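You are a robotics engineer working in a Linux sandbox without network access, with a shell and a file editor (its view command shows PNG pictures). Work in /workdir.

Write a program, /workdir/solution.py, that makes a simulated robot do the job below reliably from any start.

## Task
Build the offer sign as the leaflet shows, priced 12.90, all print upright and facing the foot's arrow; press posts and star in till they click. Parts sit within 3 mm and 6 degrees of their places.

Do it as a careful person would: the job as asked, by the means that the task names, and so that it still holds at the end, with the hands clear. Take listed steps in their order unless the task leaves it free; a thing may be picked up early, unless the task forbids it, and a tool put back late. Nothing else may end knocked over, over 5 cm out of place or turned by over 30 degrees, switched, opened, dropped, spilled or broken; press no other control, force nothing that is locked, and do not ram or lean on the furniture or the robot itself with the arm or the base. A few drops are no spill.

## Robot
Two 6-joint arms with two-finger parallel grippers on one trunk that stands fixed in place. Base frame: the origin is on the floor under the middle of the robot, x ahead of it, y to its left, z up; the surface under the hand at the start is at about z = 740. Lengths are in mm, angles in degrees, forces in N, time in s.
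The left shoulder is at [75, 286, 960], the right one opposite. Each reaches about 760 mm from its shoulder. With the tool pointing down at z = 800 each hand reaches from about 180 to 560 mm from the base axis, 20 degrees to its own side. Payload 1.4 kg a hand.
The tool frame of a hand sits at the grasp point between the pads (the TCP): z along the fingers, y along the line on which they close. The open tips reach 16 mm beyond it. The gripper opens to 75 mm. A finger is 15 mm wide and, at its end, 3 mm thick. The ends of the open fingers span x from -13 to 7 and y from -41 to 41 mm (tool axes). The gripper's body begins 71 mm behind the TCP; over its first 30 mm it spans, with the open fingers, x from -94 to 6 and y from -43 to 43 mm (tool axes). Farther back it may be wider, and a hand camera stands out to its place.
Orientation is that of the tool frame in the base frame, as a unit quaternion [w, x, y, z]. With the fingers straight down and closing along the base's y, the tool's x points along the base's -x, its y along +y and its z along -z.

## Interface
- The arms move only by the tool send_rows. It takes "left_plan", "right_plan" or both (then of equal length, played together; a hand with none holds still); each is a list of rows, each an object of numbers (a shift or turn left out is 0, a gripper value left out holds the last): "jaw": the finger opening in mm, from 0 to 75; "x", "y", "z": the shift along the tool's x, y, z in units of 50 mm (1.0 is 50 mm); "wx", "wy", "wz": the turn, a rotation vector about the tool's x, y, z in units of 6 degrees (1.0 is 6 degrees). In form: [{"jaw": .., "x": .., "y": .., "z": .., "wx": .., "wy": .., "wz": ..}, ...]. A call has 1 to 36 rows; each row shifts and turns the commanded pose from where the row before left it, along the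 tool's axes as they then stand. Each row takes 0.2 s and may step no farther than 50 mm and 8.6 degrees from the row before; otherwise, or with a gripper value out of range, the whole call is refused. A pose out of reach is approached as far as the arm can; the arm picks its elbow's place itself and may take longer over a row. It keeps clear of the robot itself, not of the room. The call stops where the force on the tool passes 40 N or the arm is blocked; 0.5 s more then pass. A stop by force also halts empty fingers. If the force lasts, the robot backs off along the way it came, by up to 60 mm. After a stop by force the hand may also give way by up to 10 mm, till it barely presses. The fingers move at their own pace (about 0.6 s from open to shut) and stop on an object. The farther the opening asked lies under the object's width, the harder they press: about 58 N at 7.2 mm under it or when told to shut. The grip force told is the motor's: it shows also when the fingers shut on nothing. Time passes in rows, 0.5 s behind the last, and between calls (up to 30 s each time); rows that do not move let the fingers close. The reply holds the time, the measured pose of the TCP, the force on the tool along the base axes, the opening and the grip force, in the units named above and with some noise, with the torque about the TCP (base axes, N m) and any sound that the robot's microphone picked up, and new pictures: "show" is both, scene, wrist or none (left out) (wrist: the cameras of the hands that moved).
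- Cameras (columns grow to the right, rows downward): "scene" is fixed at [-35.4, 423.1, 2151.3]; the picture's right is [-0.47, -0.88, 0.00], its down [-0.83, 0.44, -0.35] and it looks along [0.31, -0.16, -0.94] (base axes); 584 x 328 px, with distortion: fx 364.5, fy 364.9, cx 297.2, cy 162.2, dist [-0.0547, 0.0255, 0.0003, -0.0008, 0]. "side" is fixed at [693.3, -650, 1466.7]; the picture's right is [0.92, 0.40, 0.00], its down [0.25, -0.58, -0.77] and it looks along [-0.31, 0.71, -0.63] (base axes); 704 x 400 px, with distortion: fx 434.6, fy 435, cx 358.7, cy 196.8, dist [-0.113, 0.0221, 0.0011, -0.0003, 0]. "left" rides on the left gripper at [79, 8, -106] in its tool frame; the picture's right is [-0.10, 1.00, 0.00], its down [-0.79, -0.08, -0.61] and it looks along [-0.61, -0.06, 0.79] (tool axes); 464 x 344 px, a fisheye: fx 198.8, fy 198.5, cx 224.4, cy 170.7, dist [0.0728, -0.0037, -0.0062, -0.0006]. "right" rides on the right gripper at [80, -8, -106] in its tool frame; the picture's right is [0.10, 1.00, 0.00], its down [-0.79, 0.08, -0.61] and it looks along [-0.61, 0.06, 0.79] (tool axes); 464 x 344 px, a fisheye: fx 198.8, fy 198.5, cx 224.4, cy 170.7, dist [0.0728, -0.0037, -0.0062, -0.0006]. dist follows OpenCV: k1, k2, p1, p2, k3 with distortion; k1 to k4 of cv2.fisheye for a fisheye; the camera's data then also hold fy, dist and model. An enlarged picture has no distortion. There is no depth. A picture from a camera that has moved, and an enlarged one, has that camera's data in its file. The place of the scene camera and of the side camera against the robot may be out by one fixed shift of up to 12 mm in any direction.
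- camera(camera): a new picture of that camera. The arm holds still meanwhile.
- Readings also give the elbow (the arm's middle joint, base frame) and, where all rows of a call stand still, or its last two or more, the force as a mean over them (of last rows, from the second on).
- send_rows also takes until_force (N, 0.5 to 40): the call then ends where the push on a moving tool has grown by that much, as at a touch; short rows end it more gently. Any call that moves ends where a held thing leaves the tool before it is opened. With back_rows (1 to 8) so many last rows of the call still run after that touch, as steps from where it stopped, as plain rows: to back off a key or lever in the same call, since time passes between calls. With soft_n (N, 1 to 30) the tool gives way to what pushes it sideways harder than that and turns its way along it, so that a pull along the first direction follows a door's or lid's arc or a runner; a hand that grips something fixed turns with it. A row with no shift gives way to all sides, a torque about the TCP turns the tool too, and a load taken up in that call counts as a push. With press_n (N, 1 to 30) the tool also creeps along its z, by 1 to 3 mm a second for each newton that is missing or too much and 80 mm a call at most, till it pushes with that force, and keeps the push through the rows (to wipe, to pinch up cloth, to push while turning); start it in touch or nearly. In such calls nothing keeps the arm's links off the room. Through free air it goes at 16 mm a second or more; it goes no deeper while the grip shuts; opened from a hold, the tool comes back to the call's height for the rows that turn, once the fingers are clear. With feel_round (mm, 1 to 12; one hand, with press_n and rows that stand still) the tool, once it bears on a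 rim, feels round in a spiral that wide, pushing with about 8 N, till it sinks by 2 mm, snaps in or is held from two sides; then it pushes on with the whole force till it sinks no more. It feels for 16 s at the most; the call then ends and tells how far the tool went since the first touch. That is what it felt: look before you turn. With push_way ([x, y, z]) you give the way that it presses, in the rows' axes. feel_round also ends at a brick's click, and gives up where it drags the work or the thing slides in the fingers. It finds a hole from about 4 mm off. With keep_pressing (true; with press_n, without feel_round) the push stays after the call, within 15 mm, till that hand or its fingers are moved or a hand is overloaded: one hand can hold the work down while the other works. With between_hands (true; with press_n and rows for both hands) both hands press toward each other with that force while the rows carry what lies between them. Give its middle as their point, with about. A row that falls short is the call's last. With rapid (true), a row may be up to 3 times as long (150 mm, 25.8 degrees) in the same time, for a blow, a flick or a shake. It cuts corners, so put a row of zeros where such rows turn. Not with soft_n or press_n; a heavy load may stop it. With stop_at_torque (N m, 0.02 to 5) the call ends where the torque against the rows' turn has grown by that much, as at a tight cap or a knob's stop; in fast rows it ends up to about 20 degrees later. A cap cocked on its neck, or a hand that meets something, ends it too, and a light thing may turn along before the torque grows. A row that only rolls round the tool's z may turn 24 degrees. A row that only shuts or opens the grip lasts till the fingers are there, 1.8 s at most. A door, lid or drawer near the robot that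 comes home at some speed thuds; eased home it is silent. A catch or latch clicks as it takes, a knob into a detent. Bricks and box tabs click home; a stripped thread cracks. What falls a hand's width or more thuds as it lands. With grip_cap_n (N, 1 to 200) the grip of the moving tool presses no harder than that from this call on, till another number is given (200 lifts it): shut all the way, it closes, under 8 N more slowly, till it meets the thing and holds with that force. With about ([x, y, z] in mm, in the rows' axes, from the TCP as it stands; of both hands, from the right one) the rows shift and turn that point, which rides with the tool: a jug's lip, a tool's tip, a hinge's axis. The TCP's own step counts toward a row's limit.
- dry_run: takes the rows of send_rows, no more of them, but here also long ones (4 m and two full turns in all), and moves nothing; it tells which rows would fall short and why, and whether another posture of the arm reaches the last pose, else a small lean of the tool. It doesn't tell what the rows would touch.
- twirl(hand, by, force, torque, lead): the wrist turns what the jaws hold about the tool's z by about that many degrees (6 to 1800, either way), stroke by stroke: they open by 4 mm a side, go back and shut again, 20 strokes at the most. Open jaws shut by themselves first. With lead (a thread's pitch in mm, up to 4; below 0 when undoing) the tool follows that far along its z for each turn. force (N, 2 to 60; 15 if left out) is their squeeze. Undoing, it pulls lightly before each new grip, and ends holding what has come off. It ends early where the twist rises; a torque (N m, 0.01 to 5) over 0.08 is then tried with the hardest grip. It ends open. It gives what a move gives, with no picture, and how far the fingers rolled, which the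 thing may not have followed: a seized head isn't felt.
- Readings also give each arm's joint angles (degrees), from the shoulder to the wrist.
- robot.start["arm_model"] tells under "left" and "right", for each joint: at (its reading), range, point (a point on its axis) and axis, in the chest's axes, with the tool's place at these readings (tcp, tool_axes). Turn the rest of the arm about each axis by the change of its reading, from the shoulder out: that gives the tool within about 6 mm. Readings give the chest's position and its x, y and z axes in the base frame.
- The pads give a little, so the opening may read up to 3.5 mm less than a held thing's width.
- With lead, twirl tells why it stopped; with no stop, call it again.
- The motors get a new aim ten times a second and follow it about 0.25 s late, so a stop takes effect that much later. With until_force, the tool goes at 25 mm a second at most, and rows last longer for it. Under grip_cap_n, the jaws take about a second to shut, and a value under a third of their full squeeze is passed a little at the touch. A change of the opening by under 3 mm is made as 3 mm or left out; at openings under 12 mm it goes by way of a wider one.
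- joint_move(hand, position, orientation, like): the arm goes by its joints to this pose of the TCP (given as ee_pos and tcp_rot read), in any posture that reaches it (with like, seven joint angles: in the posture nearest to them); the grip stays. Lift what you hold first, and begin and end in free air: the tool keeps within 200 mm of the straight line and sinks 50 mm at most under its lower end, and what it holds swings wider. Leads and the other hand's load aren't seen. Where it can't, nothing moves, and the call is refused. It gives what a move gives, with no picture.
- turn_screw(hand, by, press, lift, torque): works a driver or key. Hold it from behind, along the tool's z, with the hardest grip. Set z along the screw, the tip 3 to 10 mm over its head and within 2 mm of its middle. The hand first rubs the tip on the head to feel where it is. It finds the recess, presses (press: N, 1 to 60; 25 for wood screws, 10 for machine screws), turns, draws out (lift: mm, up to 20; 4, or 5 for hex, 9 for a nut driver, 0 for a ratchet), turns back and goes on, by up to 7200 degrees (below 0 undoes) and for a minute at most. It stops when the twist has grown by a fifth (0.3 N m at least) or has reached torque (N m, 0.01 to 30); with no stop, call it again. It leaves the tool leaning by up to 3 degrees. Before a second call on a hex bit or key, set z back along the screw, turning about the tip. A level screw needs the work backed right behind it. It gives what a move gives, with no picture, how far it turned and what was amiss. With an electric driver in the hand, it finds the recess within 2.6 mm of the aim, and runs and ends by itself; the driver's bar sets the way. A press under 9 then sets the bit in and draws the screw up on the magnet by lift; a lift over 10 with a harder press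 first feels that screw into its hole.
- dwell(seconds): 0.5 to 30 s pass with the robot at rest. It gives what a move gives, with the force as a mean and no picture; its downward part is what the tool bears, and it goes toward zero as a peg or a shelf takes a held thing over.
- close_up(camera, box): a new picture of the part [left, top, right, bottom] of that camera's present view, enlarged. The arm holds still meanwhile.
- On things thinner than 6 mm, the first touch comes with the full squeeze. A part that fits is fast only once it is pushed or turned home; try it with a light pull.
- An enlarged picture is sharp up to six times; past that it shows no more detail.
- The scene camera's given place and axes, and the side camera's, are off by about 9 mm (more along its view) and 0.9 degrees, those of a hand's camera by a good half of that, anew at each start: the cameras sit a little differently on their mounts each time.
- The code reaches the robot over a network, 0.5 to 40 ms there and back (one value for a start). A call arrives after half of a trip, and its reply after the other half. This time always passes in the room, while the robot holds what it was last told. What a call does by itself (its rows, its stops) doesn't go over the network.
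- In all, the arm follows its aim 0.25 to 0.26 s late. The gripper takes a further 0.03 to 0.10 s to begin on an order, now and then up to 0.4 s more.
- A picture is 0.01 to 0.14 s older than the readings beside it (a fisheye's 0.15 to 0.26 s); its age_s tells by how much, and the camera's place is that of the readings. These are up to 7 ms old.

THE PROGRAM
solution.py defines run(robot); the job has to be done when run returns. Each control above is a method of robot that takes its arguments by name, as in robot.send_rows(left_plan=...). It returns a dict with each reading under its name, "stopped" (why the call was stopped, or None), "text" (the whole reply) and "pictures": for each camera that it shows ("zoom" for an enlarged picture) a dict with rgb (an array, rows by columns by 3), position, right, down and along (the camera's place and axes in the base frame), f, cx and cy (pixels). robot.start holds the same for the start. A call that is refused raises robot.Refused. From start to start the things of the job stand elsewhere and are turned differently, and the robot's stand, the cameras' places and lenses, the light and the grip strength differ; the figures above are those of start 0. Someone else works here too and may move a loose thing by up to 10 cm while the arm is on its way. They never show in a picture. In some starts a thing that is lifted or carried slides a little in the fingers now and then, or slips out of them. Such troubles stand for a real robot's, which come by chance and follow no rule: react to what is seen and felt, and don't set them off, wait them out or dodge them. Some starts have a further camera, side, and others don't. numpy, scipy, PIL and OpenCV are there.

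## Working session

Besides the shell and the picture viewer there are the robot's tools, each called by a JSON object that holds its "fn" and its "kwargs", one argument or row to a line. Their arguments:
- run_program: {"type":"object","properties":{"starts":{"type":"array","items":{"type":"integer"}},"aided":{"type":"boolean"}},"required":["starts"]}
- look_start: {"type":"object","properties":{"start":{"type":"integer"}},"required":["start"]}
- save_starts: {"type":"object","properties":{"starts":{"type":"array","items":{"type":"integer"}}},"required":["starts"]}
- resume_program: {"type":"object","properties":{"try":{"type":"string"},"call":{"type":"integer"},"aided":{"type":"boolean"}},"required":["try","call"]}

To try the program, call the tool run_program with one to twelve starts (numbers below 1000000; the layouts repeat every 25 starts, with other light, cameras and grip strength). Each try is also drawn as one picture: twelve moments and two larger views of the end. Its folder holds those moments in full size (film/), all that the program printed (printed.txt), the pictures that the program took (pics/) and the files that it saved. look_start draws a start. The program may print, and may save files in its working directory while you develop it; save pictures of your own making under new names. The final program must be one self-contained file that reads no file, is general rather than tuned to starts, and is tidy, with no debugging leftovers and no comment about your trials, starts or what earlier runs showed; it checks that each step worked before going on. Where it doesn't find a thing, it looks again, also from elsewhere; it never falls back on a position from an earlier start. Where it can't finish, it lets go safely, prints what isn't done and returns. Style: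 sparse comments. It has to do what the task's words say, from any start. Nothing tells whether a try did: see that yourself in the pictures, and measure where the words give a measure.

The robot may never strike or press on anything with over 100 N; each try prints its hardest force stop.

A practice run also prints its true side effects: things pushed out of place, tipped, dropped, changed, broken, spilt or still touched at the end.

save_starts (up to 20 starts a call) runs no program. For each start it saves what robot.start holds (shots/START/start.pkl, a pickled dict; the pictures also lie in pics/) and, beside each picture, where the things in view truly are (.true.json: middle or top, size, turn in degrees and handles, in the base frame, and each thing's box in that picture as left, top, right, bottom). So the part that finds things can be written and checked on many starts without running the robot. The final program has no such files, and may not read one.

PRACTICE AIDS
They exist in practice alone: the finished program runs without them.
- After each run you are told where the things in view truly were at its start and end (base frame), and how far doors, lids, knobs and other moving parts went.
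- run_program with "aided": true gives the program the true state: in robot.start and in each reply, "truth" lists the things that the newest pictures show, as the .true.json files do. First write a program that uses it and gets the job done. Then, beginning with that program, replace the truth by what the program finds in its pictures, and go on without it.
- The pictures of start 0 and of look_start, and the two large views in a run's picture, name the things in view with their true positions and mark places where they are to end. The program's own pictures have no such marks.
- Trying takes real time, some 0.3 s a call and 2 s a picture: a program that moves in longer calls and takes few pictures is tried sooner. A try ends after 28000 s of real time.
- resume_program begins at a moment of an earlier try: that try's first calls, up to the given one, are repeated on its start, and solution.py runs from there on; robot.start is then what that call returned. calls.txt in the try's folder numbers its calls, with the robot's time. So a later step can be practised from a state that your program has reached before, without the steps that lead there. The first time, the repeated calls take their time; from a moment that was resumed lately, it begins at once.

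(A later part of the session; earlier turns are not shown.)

```bash
cd /workdir && cat src/e_arm.py src/f_cell.py
```

```text
# ---------------------------------------------------------------- the arms

LINKS = [((0, 0, 0), 2), ((20, 0, 0), 1), ((0, 0, 264), 1), ((-60, 0, 245), 1), ((0, 0, 74), 0), ((0, 0, 0), 2)]
GRASP_POINT = shift(44, 0, 166.5)
LOW, HIGH = np.array([-100, -70, 27, -85, -84, -115]), np.array([100, 110, 160, 85, 84, 115])
STIFFNESS = np.array([80, 80, 80, 10, 10, 10]) * DEG
FRICTION = np.array([0.3, 0.75, 0.45, 0.5, 0.5, 0.35])
GIVE = np.array([0.08, 0.09, 0.05, 0.06, 0.06, 0.06])  # the share of a joint's strain that the motor does not read
JOINT_DOUBT = (0.5, 1.0, 1.0, 2.5, 1.6, 3.0)
PLAY = np.array([1.0, 1.0, 1.0, 0.3, 0.3, 0.25])


def spin(axis, angles):
    M = np.tile(np.eye(4), np.shape(angles) + (1, 1))
    i, j = (axis + 1) % 3, (axis + 2) % 3
    M[..., i, i] = M[..., j, j] = np.cos(angles * DEG)
    M[..., j, i], M[..., i, j] = np.sin(angles * DEG), -np.sin(angles * DEG)
    return M


def forward(base, q):
    """The poses of the six links and of the tool, for one posture or many."""
    poses = [base]
    for k, (offset, axis) in enumerate(LINKS):
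        poses.append(poses[-1] @ shift(*offset) @ spin(axis, q[..., k]))
    return poses[1:] + [poses[-1] @ GRASP_POINT]


def inverse(base, G):
    """The posture for one tool pose or many; out of reach, the elbow comes out below its range."""
    W = inv(base) @ G @ inv(GRASP_POINT)
    heading = np.arctan2(W[..., 1, 3], W[..., 0, 3]) / DEG
    W = spin(2, -heading) @ W
    lean = np.arctan2(W[..., 0, 2], W[..., 2, 2]) % (2 * np.pi)
    out, up = W[..., 0, 3] - 20 - 74 * np.sin(lean), W[..., 2, 3] - 74 * np.cos(lean)
    upper, lower = 264, np.hypot(60, 245)
    bend = np.arccos(np.clip((out ** 2 + up ** 2 - upper ** 2 - lower ** 2) / (2 * upper * lower), -1, 1))
    shoulder = np.arctan2(out, up) - np.arctan2(lower * np.sin(bend), upper + lower * np.cos(bend))
    elbow = bend + np.arctan2(60, 245)
    wrist = lean - shoulder - elbow, -np.arcsin(W[..., 1, 2]), np.arctan2(W[..., 1, 0], W[..., 1, 1])
    return np.stack([heading * DEG, shoulder, elbow, *wrist], axis=-1) / DEG


def sag(q):
    """How far the joints give under the arm's weight beyond what the motors read."""
    a = q * DEG
    lean = a[..., 1:4].sum(-1)
    return np.stack([0 * lean, 0.65 * np.sin(a[..., 1]), 0 * lean, 0.85 * np.sin(lean),
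                     0.3 * np.sin(a[..., 4]) * np.cos(lean), 0 * lean], axis=-1)


def room(q):
    """Degrees left to the nearest joint limit."""
    return np.minimum(q - LOW, HIGH - q).min(-1)


def beads(a, b, radius, gap=None):
    count = int(np.ceil(norm(np.subtract(b, a)) / (gap or radius))) + 1
    return np.c_[np.linspace(a, b, count), np.full(count, radius)]


@functools.lru_cache(64)
def hand_beads(opening):
    """Balls that fill the hand, in the tool's axes."""
    rows = [(14, -8, 1.8), (8, -12, 2.2), (1, -17, 2.8), (-7, -24, 3.5), (-16, -32, 5), (-27, -44, 7.5), (-40, -66, 10.5), (-54, -92, 13)]
    balls = [beads((-44, 0, -105), (-44, 0, -165), 31), beads((-82, 0, -100), (-82, 0, -115), 17),
             beads((0, 0, -118), (75, 0, -118), 9, 14), [(88, 4, -118, 19), (88, -4, -118, 19)]]
    for side in (1, -1):
        for z, back, r in rows:
            y = side * (opening / 2 + r + np.clip(-z / 9 - 1, 0, 3))
            balls.append(beads((5.5 - r, y, z), (back + r, y, z), r, max(1.5 * r, 5.5)))
        for y in np.linspace(6, max(opening / 2 + 10, 28), 3):
            balls.append(beads((-9, side * y, -77), (-79, side * y, -77), 17, 24))
    return np.concatenate(balls)


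SHOULDER = beads((0, 0, 0), (0, 0, 90), 48)
LINK_BEADS = {1: beads((0, 0, 130), (0, 0, 264), 44), 2: beads((-45, 0, 20), (-60, 0, 245), 42),
              3: np.array([(0, 0, 30, 45), (-45, 0, 45, 36), (-50, 0, 74, 38)], float)}


@functools.cache
def part_beads(shape):
    balls = []
    for middle, half in shape.boxes:
        r = min(half.min(), 12)
        axes = [np.linspace(r - h, h - r, int(np.ceil((h - r) / 7)) + 1) for h in half]
        balls += [(*(middle + p), r) for p in itertools.product(*axes)]
    return np.array(balls)


def read_pose(reply, side):
    w, x, y, z = reply[side + '_tcp_rot']
    return pose(reply[side + '_ee_pos'], Rotation.from_quat([x, y, z, w]).as_matrix())


def camera_pose(picture):
    axes = np.array([picture['right'], picture['down'], picture['along']], float).T
    return pose(picture['position'], Rotation.from_matrix(axes).as_matrix())


class Arm:
    """One arm: its readings, the chain of frames that tells where the hand truly is, and its motion."""

    def __init__(self, cell, side):
        self.cell, self.side, self.held, self.weight = cell, side, None, 0.0
        self.mirror = np.array([1, 1, 1, 1, 1, 1] if side == 'left' else [-1, 1, 1, 1, -1, -1])
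        start, belief = cell.robot.start, cell.belief
        chest = pose(start['chest position'], np.array(start['chest axes'], float).T)
        self.base = chest @ shift(*start['arm_model'][side]['point'][0][:2])
        self.root, self.joints = Frame('root', self.base), []
        belief.loosen(self.root, (11, 5, 5, 0, 0, 0))
        for (offset, axis), doubt in zip(LINKS, JOINT_DOUBT):
            self.joints.append(Frame('joint', shift(*offset), parent=([self.root] + self.joints)[-1]))
            belief.loosen(self.joints[-1], np.eye(6)[3 + axis] * doubt)
        self.hand = Frame('hand', GRASP_POINT, PALM, self.joints[-1])
        self.fingers = [Frame('finger', np.eye(4), shape, self.hand) for shape in FINGERS]
        self.body = [self.hand, *self.fingers] + [Frame('limb', np.eye(4), *limb) for limb in zip(LIMBS, self.joints[1:])]
        self.aim = read_pose(start, side)
        self.lens = start['pictures'][side]
        self.camera = Frame(side, inv(self.aim) @ camera_pose(self.lens), parent=self.hand)
        belief.loosen(self.camera, (4, 4, 4, 0.4, 0.4, 0.4))
        self.q, self.angles, self.bias, self.lost = np.zeros(6), np.zeros(6), np.zeros(6), True
        self.read(start)

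    def read(self, reply):
        self.reading, self.opening = read_pose(reply, self.side), reply[self.side + '_gripper_width']
        self.force = np.array(reply[self.side + '_ft_force'])  # dev
        q = inverse(self.base, self.reading)
        travel = max(np.abs(q - self.q).max() - 0.25, 0)
        self.q = q
        angles = q + sag(q) - (0 if self.lost else GIVE * (self.lead() - self.bias))
        for joint, (_, axis), change in zip(self.joints, LINKS, angles - self.angles):
            joint.local = joint.local @ spin(axis, change)
        self.angles = angles
        keep = np.exp(-travel / 20)
        self.hand.local = blend(GRASP_POINT, self.hand.local, keep)
        self.cell.belief.loosen(self.hand, PLAY * np.sqrt(1 - keep ** 2), keep)
        for finger, side in zip(self.fingers, (1, -1)):
            finger.local = shift(y=side * self.opening / 2)

    def offsets(self):
        return np.array([rotvec(joint.local[:3, :3] @ spin(axis, -angle)[:3, :3])[axis]
                         for joint, (_, axis), angle in zip(self.joints, LINKS, self.q + sag(self.q))])

    def links(self, q):
        poses = forward(self.root.local, q + sag(q) + self.offsets())
        return poses[:6] + [poses[5] @ self.hand.local]

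    def posture(self, G):
        """The readings at which the hand truly lies at G."""
        q = inverse(self.root.local, G @ inv(self.hand.local) @ GRASP_POINT) - self.offsets()
        return q - sag(q)

    def balls(self, q, opening=None, load=None, shoulder=False):
        """Middles and radii of balls that fill the arm, and a load (shape, pose in the hand), in each posture."""
        groups = {**LINK_BEADS, 6: hand_beads(self.opening if opening is None else opening)}
        if shoulder:
            groups[1] = np.r_[SHOULDER, groups[1]]
        if load:
            balls = part_beads(load[0])
            groups[6] = np.r_[groups[6], np.c_[apply(load[1], balls[:, :3]), balls[:, 3]]]
        links = self.links(np.atleast_2d(q))
        middles = [spread(links[k], balls) for k, balls in groups.items()]
        return np.concatenate(middles, axis=1).astype(np.float32), np.concatenate([b[:, 3] for b in groups.values()])

    def load(self):
        return (self.held.shape, self.held.local) if self.held else None

    def lead(self):
        return inverse(self.base, self.aim) - self.q

    def strain(self, force, point, torque=(0, 0, 0), q=None):
        """How far the aim must lead each joint for the hand to exert a force at a point."""
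        links = self.links(self.q if q is None else q)
        return np.stack([(M[..., :3, axis] * (cross(point - M[..., :3, 3], np.asarray(force, float)) / 1000 + torque)).sum(-1)
                         for M, (_, axis) in zip(links, LINKS)], axis=-1) / STIFFNESS

    def hang(self, q):
        """How far the aim must lead for the arm and its load to rest in a posture."""
        if not self.weight:
            return self.bias
        middle = spread(self.links(q)[-1] @ self.held.local, self.held.shape.boxes[0][0][None])[..., 0, :]
        return self.bias + self.strain(self.weight * EZ, middle, q=q)

    def at_rest(self):
        return forward(self.base, np.clip(self.q + self.hang(self.q), LOW - 2, HIGH + 2))[-1]

    def resync(self):
        """Rows go on from the commanded pose; a joint move to where the hand is makes that pose known."""
        self.aim = self.at_rest()
        x, y, z, w = Rotation.from_matrix(self.aim[:3, :3]).as_quat()
        try:
            self.cell.call('joint_move', hand=self.side, position=self.aim[:3, 3].tolist(), orientation=[w, x, y, z])
        except self.cell.robot.Refused:
            self.aim = self.reading
        self.lost = False

    def send(self, aims, jaw=None):
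        """Plays joint aims, one to a row; the jaws move once the hand is under way."""
        if self.lost:
            self.resync()
        rows, units = [], np.array([50, 50, 50, 6, 6, 6])
        for goal in forward(self.base, np.clip(aims, LOW - [0, 0, 2.5, 2.5, 2.5, 2.5], HIGH + 2.5))[-1]:
            d = delta(self.aim, goal)
            for left in range(int(max(norm(d[:3]) / 48, norm(d[3:]) / 8.3)) + 1, 0, -1):
                d = np.round(delta(self.aim, goal) / left / units, 3)
                rows.append(dict(zip(('x', 'y', 'z', 'wx', 'wy', 'wz'), d.tolist())))
                self.aim = self.aim @ nudge(d * units)
        if jaw is not None:
            rows[(len(rows) - 1) // 3]['jaw'] = float(jaw)
        for k in range(0, len(rows), 36):
            reply = self.cell.call('send_rows', **{self.side + '_plan': rows[k:k + 36]})
            short = max(map(float, re.findall(r'short by ([\d.]+) mm', reply['text'])), default=0)
            self.lost = bool(reply['stopped']) or short > 0
            if self.lost:
                self.aim = self.at_rest()
            if reply['stopped'] or short > 15 or self.lost and k + 36 < len(rows) or 'the other arm' in reply['text']:
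                raise Trouble(f"the {self.side} arm was stopped: {reply['stopped'] or 'out of reach'}")

    def hold(self, rows=1, jaw=None):
        self.send([self.q + self.lead()] * rows, jaw)

    def play(self, points, strains=0, rest=1, jaw=None):
        """Goes through joint readings, one to a row; the aim leads by the joints' friction and by these strains."""
        leads = [np.clip(self.lead() - self.hang(self.q), -FRICTION, FRICTION)]
        for change in np.diff(points, axis=0, prepend=[self.q]):
            leads.append(np.clip(leads[-1] + 3 * change, -FRICTION, FRICTION))
        aims = list(points + self.hang(points) + leads[1:] + strains)
        self.send(aims + aims[-1:] * rest, jaw)
        return leads[-1]

    def follow(self, path, speed=32.0, rest=1, jaw=None, free=True):
        """Goes through joint readings, easing in and out; in free air it learns how far the joints hang."""
        Q = np.vstack([self.q, path])
        Q = np.concatenate([np.linspace(a, b, 2 + int(np.abs(b - a).max()))[k > 0:] for k, (a, b) in enumerate(zip(Q, Q[1:]))])
        tips = forward(self.base, Q)[-1][:, :3, 3]
        lengths = np.maximum(np.linalg.norm(np.diff(tips, axis=0), axis=1), 5 * np.abs(np.diff(Q, axis=0)).max(1))
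        way = np.r_[0, np.cumsum(lengths + 1e-6)]
        count = int(way[-1] / speed + np.sqrt(way[-1] / 12)) + 1
        pace = np.minimum(np.minimum(np.arange(count) + 1, count - np.arange(count)), 4)
        points = np.stack([np.interp(np.cumsum(pace) / pace.sum() * way[-1], way, Q[:, k]) for k in range(6)], axis=1)
        lead = self.play(points, 0, rest, jaw)
        moved = free * (np.abs(lead) > 0.99 * FRICTION) & (np.abs(Q[-1] - Q[0]) > 1.5)
        self.bias = np.clip(self.bias + np.clip(0.5 * (Q[-1] - self.q), -1, 1) * moved, -4, 4)

    def bear(self, strain, rows=3, rest=1):
        """Brings the aim's lead to this strain, from where the joints now stand."""
        aims = list(np.linspace(self.q + self.lead(), self.q + self.hang(self.q) + strain, rows + 1)[1:])
        self.send(aims + aims[-1:] * rest)

    def strength(self, q, point):
        """The push down on a point beyond which the aim's lead is taken for a blocked arm."""
        strain = self.strain(-15 * EZ, point, q=q)
        here, there = forward(self.base, np.array([q, q + strain]))[-1][..., :3, 3]
        return 15 * np.minimum(12.4 / np.abs(strain).max(-1), 105 / np.linalg.norm(there - here, axis=-1))

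    def stand_gap(self, aims):
        """The robot keeps even its aims clear of its stand."""
        return gaps(*self.balls(aims), [STAND], floor=0)

    def relax(self):
        self.bear(0, 2 + int(np.abs(self.lead()).max() / 4))
        self.bear(0, 1)
# ---------------------------------------------------------------- the work place: pictures, clearance, routes

def lens_curve(lens):
    """Distances from the axis in a pinhole picture and, for each, in this camera's own."""
    k = lens['dist']
    if lens.get('model') == 'fisheye':
        t = np.linspace(0, 1.45, 300)
        return np.tan(t), t * np.polyval([k[3], k[2], k[1], k[0], 1], t ** 2)
    r = np.linspace(0, 1.2, 300)
    return r, r * np.polyval([k[1], k[0], 1], r ** 2)


def rescale(xy, source, target):
    r = np.linalg.norm(xy, axis=-1, keepdims=True) + 1e-9
    return xy / r * np.interp(r, source, target)


def zoom_box(lens, points, least):
    """The box of the camera's picture whose enlargement shows these points (in the camera's axes)."""
    xy = np.clip(points[:, :2] / np.maximum(points[:, 2:], 10), -1.5, 1.5)
    middle, half = (xy.max(0) + xy.min(0)) / 2, np.maximum(np.ptp(xy, axis=0) / 2, least)
    want = np.array([middle - half, middle + half])
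    straight, bent = lens_curve(lens)
    centre, size = np.array([lens['cx'], lens['cy']]), np.array(lens['rgb'].shape[1::-1])
    box = rescale(want, straight, bent)
    for _ in range(6):
        got = rescale(np.array(list(itertools.product(*box.T))), bent, straight)
        box = box + rescale(want, straight, bent) - rescale(np.array([got.min(0), got.max(0)]), straight, bent)
    low, high = box * lens['f'] + centre
    low = np.clip(np.floor(low), 0, size - 12)
    return [int(v) for v in (*low, *np.clip(np.ceil(high), low + 12, size))]


def around(point, radius):
    return np.asarray(point, float) + radius * np.r_[np.eye(3), -np.eye(3)]


def outline(*frames):
    return np.concatenate([apply(f.pose, np.concatenate(f.shape.corners)) for f in frames])


def box_gap(P, M, boxes):
    local = apply(inv(M), P).astype(np.float32)
    gaps = []
    for middle, half in boxes:
        x, y, z = (np.abs(local - middle.astype(np.float32)) - half.astype(np.float32)).T
        outside = np.sqrt(np.maximum(x, 0) ** 2 + np.maximum(y, 0) ** 2 + np.maximum(z, 0) ** 2)
        gaps.append(outside + np.minimum(np.maximum(np.maximum(x, y), z), 0))
    return np.min(gaps, axis=0)


def gaps(P, r, things, reach=60, floor=TABLE):
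    """For each set of balls, the room between them and the table and things; the larger balls get a wider berth."""
    points = P.reshape(-1, 3).astype(np.float32)
    gap = points[:, 2] - floor
    for thing in things:
        corners = outline(thing)
        near = np.flatnonzero(np.all((points > corners.min(0) - reach - 50) & (points < corners.max(0) + reach + 50), axis=1))
        if len(near):
            gap[near] = np.minimum(gap[near], box_gap(points[near], thing.pose, thing.shape.boxes))
    return np.minimum((gap.reshape(P.shape[:-1]) - np.where(r > 12.5, r * 1.2, r)).min(-1), reach)


def hand_gaps(poses, opening, things, least=0):
    balls = hand_beads(opening)
    balls = balls[balls[:, 3] > least]
    return gaps(spread(poses, balls), balls[:, 3], things, 15)


def apart(P, r, Q, s):
    """For each set of balls, the least gap to any of the other sets."""
    mine, theirs = [(radii > 7) | (np.arange(len(radii)) % 6 == 0) for radii in (r, s)]
    between = cdist(P[:, mine].reshape(-1, 3), Q[:, theirs].reshape(-1, 3)) - np.tile(s[theirs], len(Q))
    return (between.min(1).reshape(len(P), -1) - r[mine]).min(1) - 12


STAND = Frame('stand', np.eye(4), Shape().block(-130, 164, -500, 500, 600, 861).block(-130, 125, -400, 400, 861, 895)
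              .block(-200, 10, -70, 70, 895, 1800))
WALLS = Shape().block(0, 200, -2000, 200, 0, 2000).block(-1000, 200, 0, 200, 0, 2000)  # behind the table and at its left end
PARKS = np.array([[92, -30, 100, 82, 0, 0], [92, -30, 100, 82, 0, 90], [60, -30, 100, 82, 0, 0], [30, -30, 100, 82, 0, 0]])
LOADED_PARKS = np.array([[heading, lean, 90 - lean, 70, 0, 0] for heading in (50, 35, 20, 5, -10) for lean in (0, -15)])


class Cell:
    """The robot and what is known to stand round it."""

    def __init__(self, robot):
        self.robot, self.belief, self.things, self.table = robot, Belief(), [], None
        self.touched, self.fast = None, set()  # the thing last gripped, and the parts that have clicked in
        self.rng, self.walls = np.random.default_rng(1), Frame('walls', shift(850, 560), WALLS)
        self.left, self.right = self.arms = Arm(self, 'left'), Arm(self, 'right')
        self.lens = robot.start['pictures']['scene']
        self.camera = Frame('scene', camera_pose(self.lens))
        self.belief.loosen(self.camera, (9, 9, 12, 0.9, 0.9, 0.9))

    def call(self, name, **arguments):
        reply = getattr(self.robot, name)(**arguments)
        if 'left_ee_pos' in reply:
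            for arm in self.arms:
                arm.read(reply)
        heard = str(reply.get('heard'))
        if 'pop' in heard:
            self.fast.discard(self.touched)
        elif 'snap' in heard or 'click' in heard:
            self.fast.add(self.touched)
        return reply

    def other(self, arm):
        return self.left if arm is self.right else self.right

    def hands(self):
        return self.left.body + self.right.body

    def family(self, thing):
        return [thing] + [t for t in self.things if thing in t.chain()[1:]]

    def without(self, *things):
        return [t for t in self.things if t not in things]

    def picture(self, eye, points):
        """An enlarged view of these points, from a hand's camera or (with the cell as eye) from the scene camera."""
        box = zoom_box(eye.lens, apply(inv(eye.camera.pose), points), 0.08 if eye is self else 0.17)
        return View(self.call('close_up', camera=eye.camera.name, box=box)['pictures']['zoom'], eye.camera)

    def fit(self, jobs, tries=500):
        return Fit(self.belief, jobs, self.things + self.hands(), tries)

    def clearance(self, arm, q, opening=None, load=None, things=None, alone=False):
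        """For each posture, the room round the arm and its load; alone: once the other arm is parked."""
        P, r = arm.balls(q, opening, load)
        gap = gaps(P, r, (self.without(arm.held) if things is None else things) + [STAND, self.walls])
        upper, hand = arm.links(np.atleast_2d(q))[1], (r > 12.5) & (r < 35)
        spine = np.concatenate([spread(upper, beads((0, 0, 0), (0, 0, 180), 30)), upper[:, None, :3, 3] - [0, 0, 40]], axis=1)
        gap = np.minimum(gap, (np.linalg.norm(P[:, hand, None] - spine[:, None], axis=-1).min(2) - r[hand]).min(1) - 50)
        other = self.other(arm)
        if alone:
            return np.minimum(gap, apart(P, r, *other.balls(PARKS[0] * other.mirror, shoulder=True)))
        return np.minimum(gap, apart(*arm.balls(q, opening, load, True), *other.balls(other.q, shoulder=True)))

    def over_table(self, arm, q):
        """How far inside the table's edge a load is carried."""
        return inset(self.table, arm.links(q)[-1][..., :3, 3]) if arm.held else np.inf

    def route(self, arm, goal, opening=None, margin=22):
        """Postures that lead to the goal clear of everything, or None."""
        def space(q):
            return np.minimum(self.clearance(arm, q, opening, arm.load()), np.maximum(self.over_table(arm, q) - 50, 12))

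        def distance(a, b):
            return np.linalg.norm((a - b) * [7, 7, 5, 3, 3, 2], axis=-1)

        ends = np.array([arm.q, goal])
        tight = np.minimum(space(ends), margin) - 1.5
        if tight[1] < -6 or room(goal) < -5:
            log('   no route', tight, room(goal))
            return None

        def free(a, b):
            q = np.linspace(a, b, int(distance(a, b) / 14) + 2)
            return np.all(space(q) > np.minimum((tight[:, None] + margin / 150 * distance(q, ends[:, None])).min(0), margin))

        if free(*ends):
            return [goal]
        hands = arm.links(ends)[-1]
        raised = np.concatenate([arm.posture(shift(z=z) @ hands) for z in (30, 60, 100, 150)])
        for count in (150, 500):
            mix = self.rng.uniform(0, 1, (count, 1))
            loose = ends[0] * mix + ends[1] * (1 - mix) + self.rng.normal([0, -14, -4, -8, 0, 0], [14, 18, 18, 22, 18, 18], (count, 6))
            loose = np.clip(loose, LOW, HIGH)
            nodes = np.r_[ends, raised[room(raised) > -1], loose[space(loose) > margin]]
            cost, checked = distance(nodes[:, None], nodes) + 30, set()
            for _ in range(count):
                previous = dijkstra(cost, indices=1, return_predecessors=True)[1]
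                path = [0]
                while path[-1] not in (1, -9999):
                    path.append(previous[path[-1]])
                if path[-1] != 1:
                    break
                for a, b in zip(path, path[1:]):
                    if (a, b) not in checked and not free(nodes[a], nodes[b]):
                        cost[a, b] = cost[b, a] = 0
                        break
                    checked.add((a, b))
                else:
                    return list(nodes[path[1:]])
        return None

    def travel(self, arm, *goals, jaw=None):
        """Takes the arm to the first of these postures that it finds a way to."""
        arm.resync()
        for margin, goal in itertools.product((22, 10), goals):
            path = self.route(arm, goal, max(jaw or 0, arm.opening), margin)
            if path:
                return arm.follow(path, jaw=jaw, rest=2)
        raise Trouble(f'the {arm.side} arm found no free way')

    def glide(self, arm, G, speed=14.0, **options):
        """Moves the hand straight to a pose."""
        here = arm.hand.pose
        count = int(norm(delta(here, G)) / 8) + 1
        path = arm.posture(np.array([blend(here, G, t) for t in np.arange(1, count + 1) / count]))
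        arm.follow(np.clip(path, LOW - 2, HIGH + 2), speed, **options)

    def settle(self, arm, G, tolerance=1.0, point=(0, 0, 0), tries=8):
        """Nudges the joints until a point of the hand lies where it does at G; tells how far off it stays."""
        for attempt in range(tries + 1):
            miss = norm((apply(G, point) - apply(arm.hand.pose, point)) * [1, 1, 0.6])
            change = arm.posture(G) - arm.q
            if (miss < tolerance and np.abs(change[3:]).max() < 1.0) or attempt == tries:
                return miss
            hang = arm.hang(arm.q)
            lead = arm.lead() - hang
            slack = np.sign(change) * np.clip(0.7 * FRICTION - np.sign(change) * lead, 0, 1.2 * FRICTION)
            aim = arm.q + hang + np.clip(lead + 0.7 * change + slack * (np.abs(change) > 0.2), -2.5, 2.5)
            arm.send([aim] * (3 if arm.q[2] < 50 else 1))  # stretched out, the arm is slow to come to rest

    def park(self, arm):
        goals = (LOADED_PARKS if arm.held else PARKS) * arm.mirror
        goals = [q for q in goals if self.clearance(arm, q, load=arm.load(), alone=True)[0] > 12]
        goals.sort(key=lambda q: -min(self.over_table(arm, q), 90))
        if not goals or np.abs(arm.q - goals[0]).max() > 5:
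            self.travel(arm, *goals)

    def viewpoints(self, arm, points, ways, busy=None):
        """Postures, the best first, in which the camera sees the points from about one of these directions.

        busy: postures that the other arm is going to take."""
        middle, count = (points.max(0) + points.min(0)) / 2, 12000
        ways = np.array(ways) / np.linalg.norm(ways, axis=1)[:, None]
        d = ways[self.rng.integers(len(ways), size=count)] + self.rng.normal(0, 0.5, (count, 3))
        d /= np.linalg.norm(d, axis=1)[:, None]
        stretch, askance = self.rng.uniform(1, 2.4, count), self.rng.uniform(-35, 35, count)
        side = cross(d, self.rng.normal(size=(count, 3)))
        side /= np.linalg.norm(side, axis=1)[:, None]
        C = np.tile(np.eye(4), (count, 1, 1))
        C[:, :3] = np.dstack([side, cross(side, d), -d, middle + d * stretch[:, None] * max(140, 0.7 * norm(np.ptp(points, axis=0)))])
        q = arm.posture(C @ spin(0, self.rng.uniform(-36, -12, count)) @ spin(1, askance) @ inv(arm.camera.local))
        merit = (d @ ways.T).max(1) - 0.2 * stretch - (askance / 90) ** 2 - np.abs(q - arm.q).sum(1) / 2000
        order = np.array([k for k in np.argsort(-merit) if room(q[k]) > 3 and d[k, 2] > 0.1], int)
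        other, safe = self.other(arm), []
        Q, s = other.balls(other.q if busy is None else np.vstack([other.q, busy]), load=other.load(), shoulder=True)
        while len(order) and len(safe) < 30:
            batch, order = order[:80], order[80:]
            gap = self.clearance(arm, q[batch], load=arm.load(), alone=True)
            gap = np.minimum(gap, apart(*arm.balls(q[batch], shoulder=True), Q, s))
            merit[batch] -= np.maximum(60 - gap, 0) / 100
            safe += list(batch[gap > 32])
        for k in safe:
            eye = C[k, :3, 3]
            length = np.linalg.norm(points - eye, axis=1)
            depth = cast(eye, (points - eye) / length[:, None], self.things + [other.hand, *other.fingers])[0]
            blocked = (cdist(np.linspace(eye, middle, 12), Q[0][s > 16]) - s[s > 16]).min() < 5
            merit[k] -= 0.7 * np.mean(depth < length - 25) + blocked
        return list(q[sorted(safe, key=lambda k: -merit[k])])

    def stations(self, arm):
        """Postures in which an arm holds its load well clear over the table, within the other arm's reach."""
        G = np.tile(np.eye(4), (4000, 1, 1))
        G[:, :3, :3] = Rotation.from_quat(self.rng.normal(size=(len(G), 4))).as_matrix()
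        G[:, :3, 3] = self.rng.uniform((280, -220, TABLE + 110), (580, 260, TABLE + 400), (len(G), 3))
        q = arm.posture(G)
        q = q[(room(q) > 10) & (inset(self.table, G[:, :3, 3]) > 80)]
        return q[self.clearance(arm, q, load=arm.load(), alone=True) > 35]

    def face(self, arm, points, ways, busy=None):
        """Takes the arm to a viewpoint, if it finds one."""
        for q in self.viewpoints(arm, points, ways, busy)[:3]:
            if self.route(arm, q):
                self.travel(arm, q)
                return True
        return False
```

```bash
cd /workdir && cat runs/055_start91/printed.txt; cat ex/e10.py
```

```text
[[-148.0, 173.0], [-88.0, 118.0], [0.0, 0.0], [2.0, 175.0], [-88.0, 88.0], [2.0, 178.0], [-118.0, 118.0]]
[0, 45, 60, 70, 0, 93] q [ 0.1 44.7 60.  70.3  0.5 93.3] lead [ 0.1  0.8 -0.5  0.4  0.   0.1] J [  0.   44.8   0.   59.9  70.4  89.6 -93.2] F [-6.1 -0.3 -1.6] []
   later q [ 0.1 44.7 60.  70.3  0.5 93.3] lead [ 0.1  0.8 -0.5  0.3  0.   0.1] J [ -0.1  44.8   0.   59.9  70.4  89.6 -93.2] F [-6.3  0.3 -1.6] []
[0, 45, 50, 84, 0, 93] q [-0.1 44.6 50.7 83.5 -0.1 92.9] lead [-0.1  0.9 -1.2  1.1 -0.4 -0.3] J [  0.   44.5   0.   51.   83.3  90.1 -92.9] F [-5.1  0.2 -2.3] []
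   later q [-0.1 44.7 50.6 83.6 -0.1 92.9] lead [-0.1  0.8 -1.1  1.1 -0.4 -0.3] J [  0.   44.5   0.   51.   83.3  90.1 -92.9] F [-5.1  0.1 -2.6] []
[0, 55, 40, 84, 0, 93] q [ 0.  54.7 39.8 81.3 -0.1 92.9] lead [ 0.   0.7 -0.3  3.4  0.2 -0.1] J [  0.   54.7   0.   39.9  81.2  90.1 -92.9] F [-8.8 -1.3 -2.9] []
   later q [ 0.  54.8 39.7 81.3 -0.1 92.9] lead [ 0.   0.7 -0.2  3.3  0.2 -0.1] J [  0.   54.7   0.   39.9  81.2  90.1 -92.9] F [-8.2  0.5 -2.4] []
[0, 60, 34, 86, 0, 93] q [ 0.1 59.7 33.8 78.9  0.4 93. ] lead [-0.   0.8 -0.3  7.7  0.1  0.1] J [  0.   60.    0.   33.3  79.2  89.6 -93. ] F [-9.6 -0.6 -4. ] []
   later q [ 0.1 59.7 33.7 79.   0.4 93. ] lead [-0.   0.8 -0.1  7.7  0.1  0.1] J [  0.   60.    0.   33.2  79.2  89.6 -93. ] F [-9.4 -0.2 -3.5] []
[0, 62, 30, 86, 0, 93] q [-0.1 62.2 29.7 78.7 -0.4 92.9] lead [-0.1  0.3 -0.2  8.  -0.1  0.1] J [  0.1  62.1   0.   30.1  78.4  90.4 -92.9] F [ 2.2  0.5 -0.9] []
   later q [-0.1 62.1 29.9 78.6 -0.4 92.9] lead [-0.1  0.4 -0.4  8.1 -0.1  0.1] J [  0.2  62.1   0.   30.1  78.4  90.4 -92.9] F [ 2.2  0.1 -1.2] []
[0, 63, 25, 87, 0, 93] q [ 0.1 63.  25.3 75.   0.2 93.2] lead [ 0.2  0.5 -0.7 12.4  0.3  0.1] J [ -0.1  62.9   0.   25.6  74.8  89.7 -93.2] F [-13.7  -0.6  -7.5] []
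   later q [ 0.1 62.9 25.5 74.9  0.2 93.2] lead [ 0.2  0.5 -0.9 12.5  0.3  0.1] J [ -0.1  62.9   0.   25.6  74.8  89.7 -93.2] F [-14.   -1.1  -6.8] []
[0, 63, 25, 75, 0, 93] q [-0.  63.8 25.8 75.1 -0.3 92.9] lead [ 0.  -0.2 -1.3  0.6 -0.2 -0.2] J [  0.1  63.8   0.   25.8  75.   90.3 -92.8] F [ 6.8 -0.7  0.4] []
   later q [-0.  63.7 26.  75.1 -0.3 92.9] lead [ 0.  -0.2 -1.5  0.6 -0.2 -0.2] J [  0.1  63.7   0.   25.9  75.   90.3 -92.8] F [6.8 0.5 0.6] []
[0, 63, 25, 65, 0, 93] q [ 0.1 62.6 25.1 65.3  0.3 93.1] lead [ 0.1 -0.6 -0.6 -0.6  0.1  0.2] J [ -0.1  62.7   0.   24.8  65.4  89.7 -93.1] F [-0.8 -0.4 -1.6] []
   later q [ 0.1 62.7 24.8 65.4  0.3 93.1] lead [ 0.1 -0.7 -0.3 -0.8  0.1  0.2] J [ -0.1  62.7   0.   24.8  65.4  89.7 -93.1] F [-1.8  0.4 -0.4] []
[0, 63, 34, 70, 0, 93] q [-0.1 63.5 34.9 70.4 -0.3 92.9] lead [-0.1 -0.4 -0.5  0.2 -0.2 -0. ] J [  0.1  63.5   0.   35.1  70.4  90.2 -93. ] F [ 6. -1.  1.] []
   later q [-0.1 63.5 34.9 70.4 -0.3 92.9] lead [-0.1 -0.4 -0.5  0.2 -0.2 -0. ] J [  0.1  63.5   0.   35.1  70.4  90.2 -93. ] F [5.7 0.2 0.1] []
[0, 63, 34, 86, 0, 0] q [ 0.2 62.4 34.4 80.   0.3  0. ] lead [ 0.1 -0.4 -0.9  6.7  0.2 -0.4] J [-0.2 62.3  0.  34.5 79.9 89.5 -0.1] F [ 5.1  0.6 -1.6] []
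   later q [ 0.2 62.3 34.5 80.   0.3  0. ] lead [ 0.1 -0.3 -1.   6.7  0.2 -0.4] J [-0.2 62.3  0.  34.6 79.9 89.5 -0.1] F [ 4.1  0.5 -0.8] []
[0, 50, 34, 86, 0, 0] q [-0.1 50.  34.  81.  -0.2 -0.4] lead [-0.3 -1.  -0.5  5.7 -0.3  0.1] J [ 0.1 49.9  0.  34.2 80.8 90.2  0.4] F [ 1.7  0.6 -2.4] []
   later q [-0.1 50.1 33.8 81.1 -0.2 -0.4] lead [-0.3 -1.  -0.3  5.6 -0.3  0.1] J [ 0.1 49.9  0.  34.2 80.8 90.2  0.4] F [ 1.5 -0.1 -1.7] []
[0, 40, 34, 86, 0, 0] q [ 0.1 40.3 33.5 81.9  0.1  0.2] lead [-0.1 -1.3  0.6  4.7  0.2  0.1] J [-0.1 40.2  0.  33.8 81.8 89.9 -0.2] F [ 2.5 -0.2 -2.1] []
   later q [ 0.1 40.3 33.4 82.   0.1  0.2] lead [-0.1 -1.3  0.7  4.7  0.2  0.1] J [-0.1 40.2  0.  33.8 81.8 89.9 -0.2] F [ 1.6 -0.2 -1.9] []
def run(robot):
    j=Job(robot); a=j.left
    print(robot.start['arm_model']['left']['range'])
    j.park(j.right); j.park(a)
    a.resync(); a.follow([np.array([0,10,80,70,0,90.])],rest=3)
    def show(tag):
        r=DBG['reply']; print(tag,'q',a.q,'lead',a.lead(),'J',np.array(r['left_joint angles']),'F',np.array(r['left_ft_force']),[l[:160] for l in r['text'].splitlines() if 'short' in l or 'limit' in l])
    for q in ([0,45,60,70,0,93],[0,45,50,84,0,93],[0,55,40,84,0,93],[0,60,34,86,0,93],[0,62,30,86,0,93],[0,63,25,87,0,93],[0,63,25,75,0,93],[0,63,25,65,0,93],[0,63,34,70,0,93],[0,63,34,86,0,0],[0,50,34,86,0,0],[0,40,34,86,0,0]):
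        try:
            a.follow([np.array(q,float)],14,rest=3,free=False); show(q); a.hold(10); show('   later')
        except Trouble as e: print(q,e); show('  ')
```

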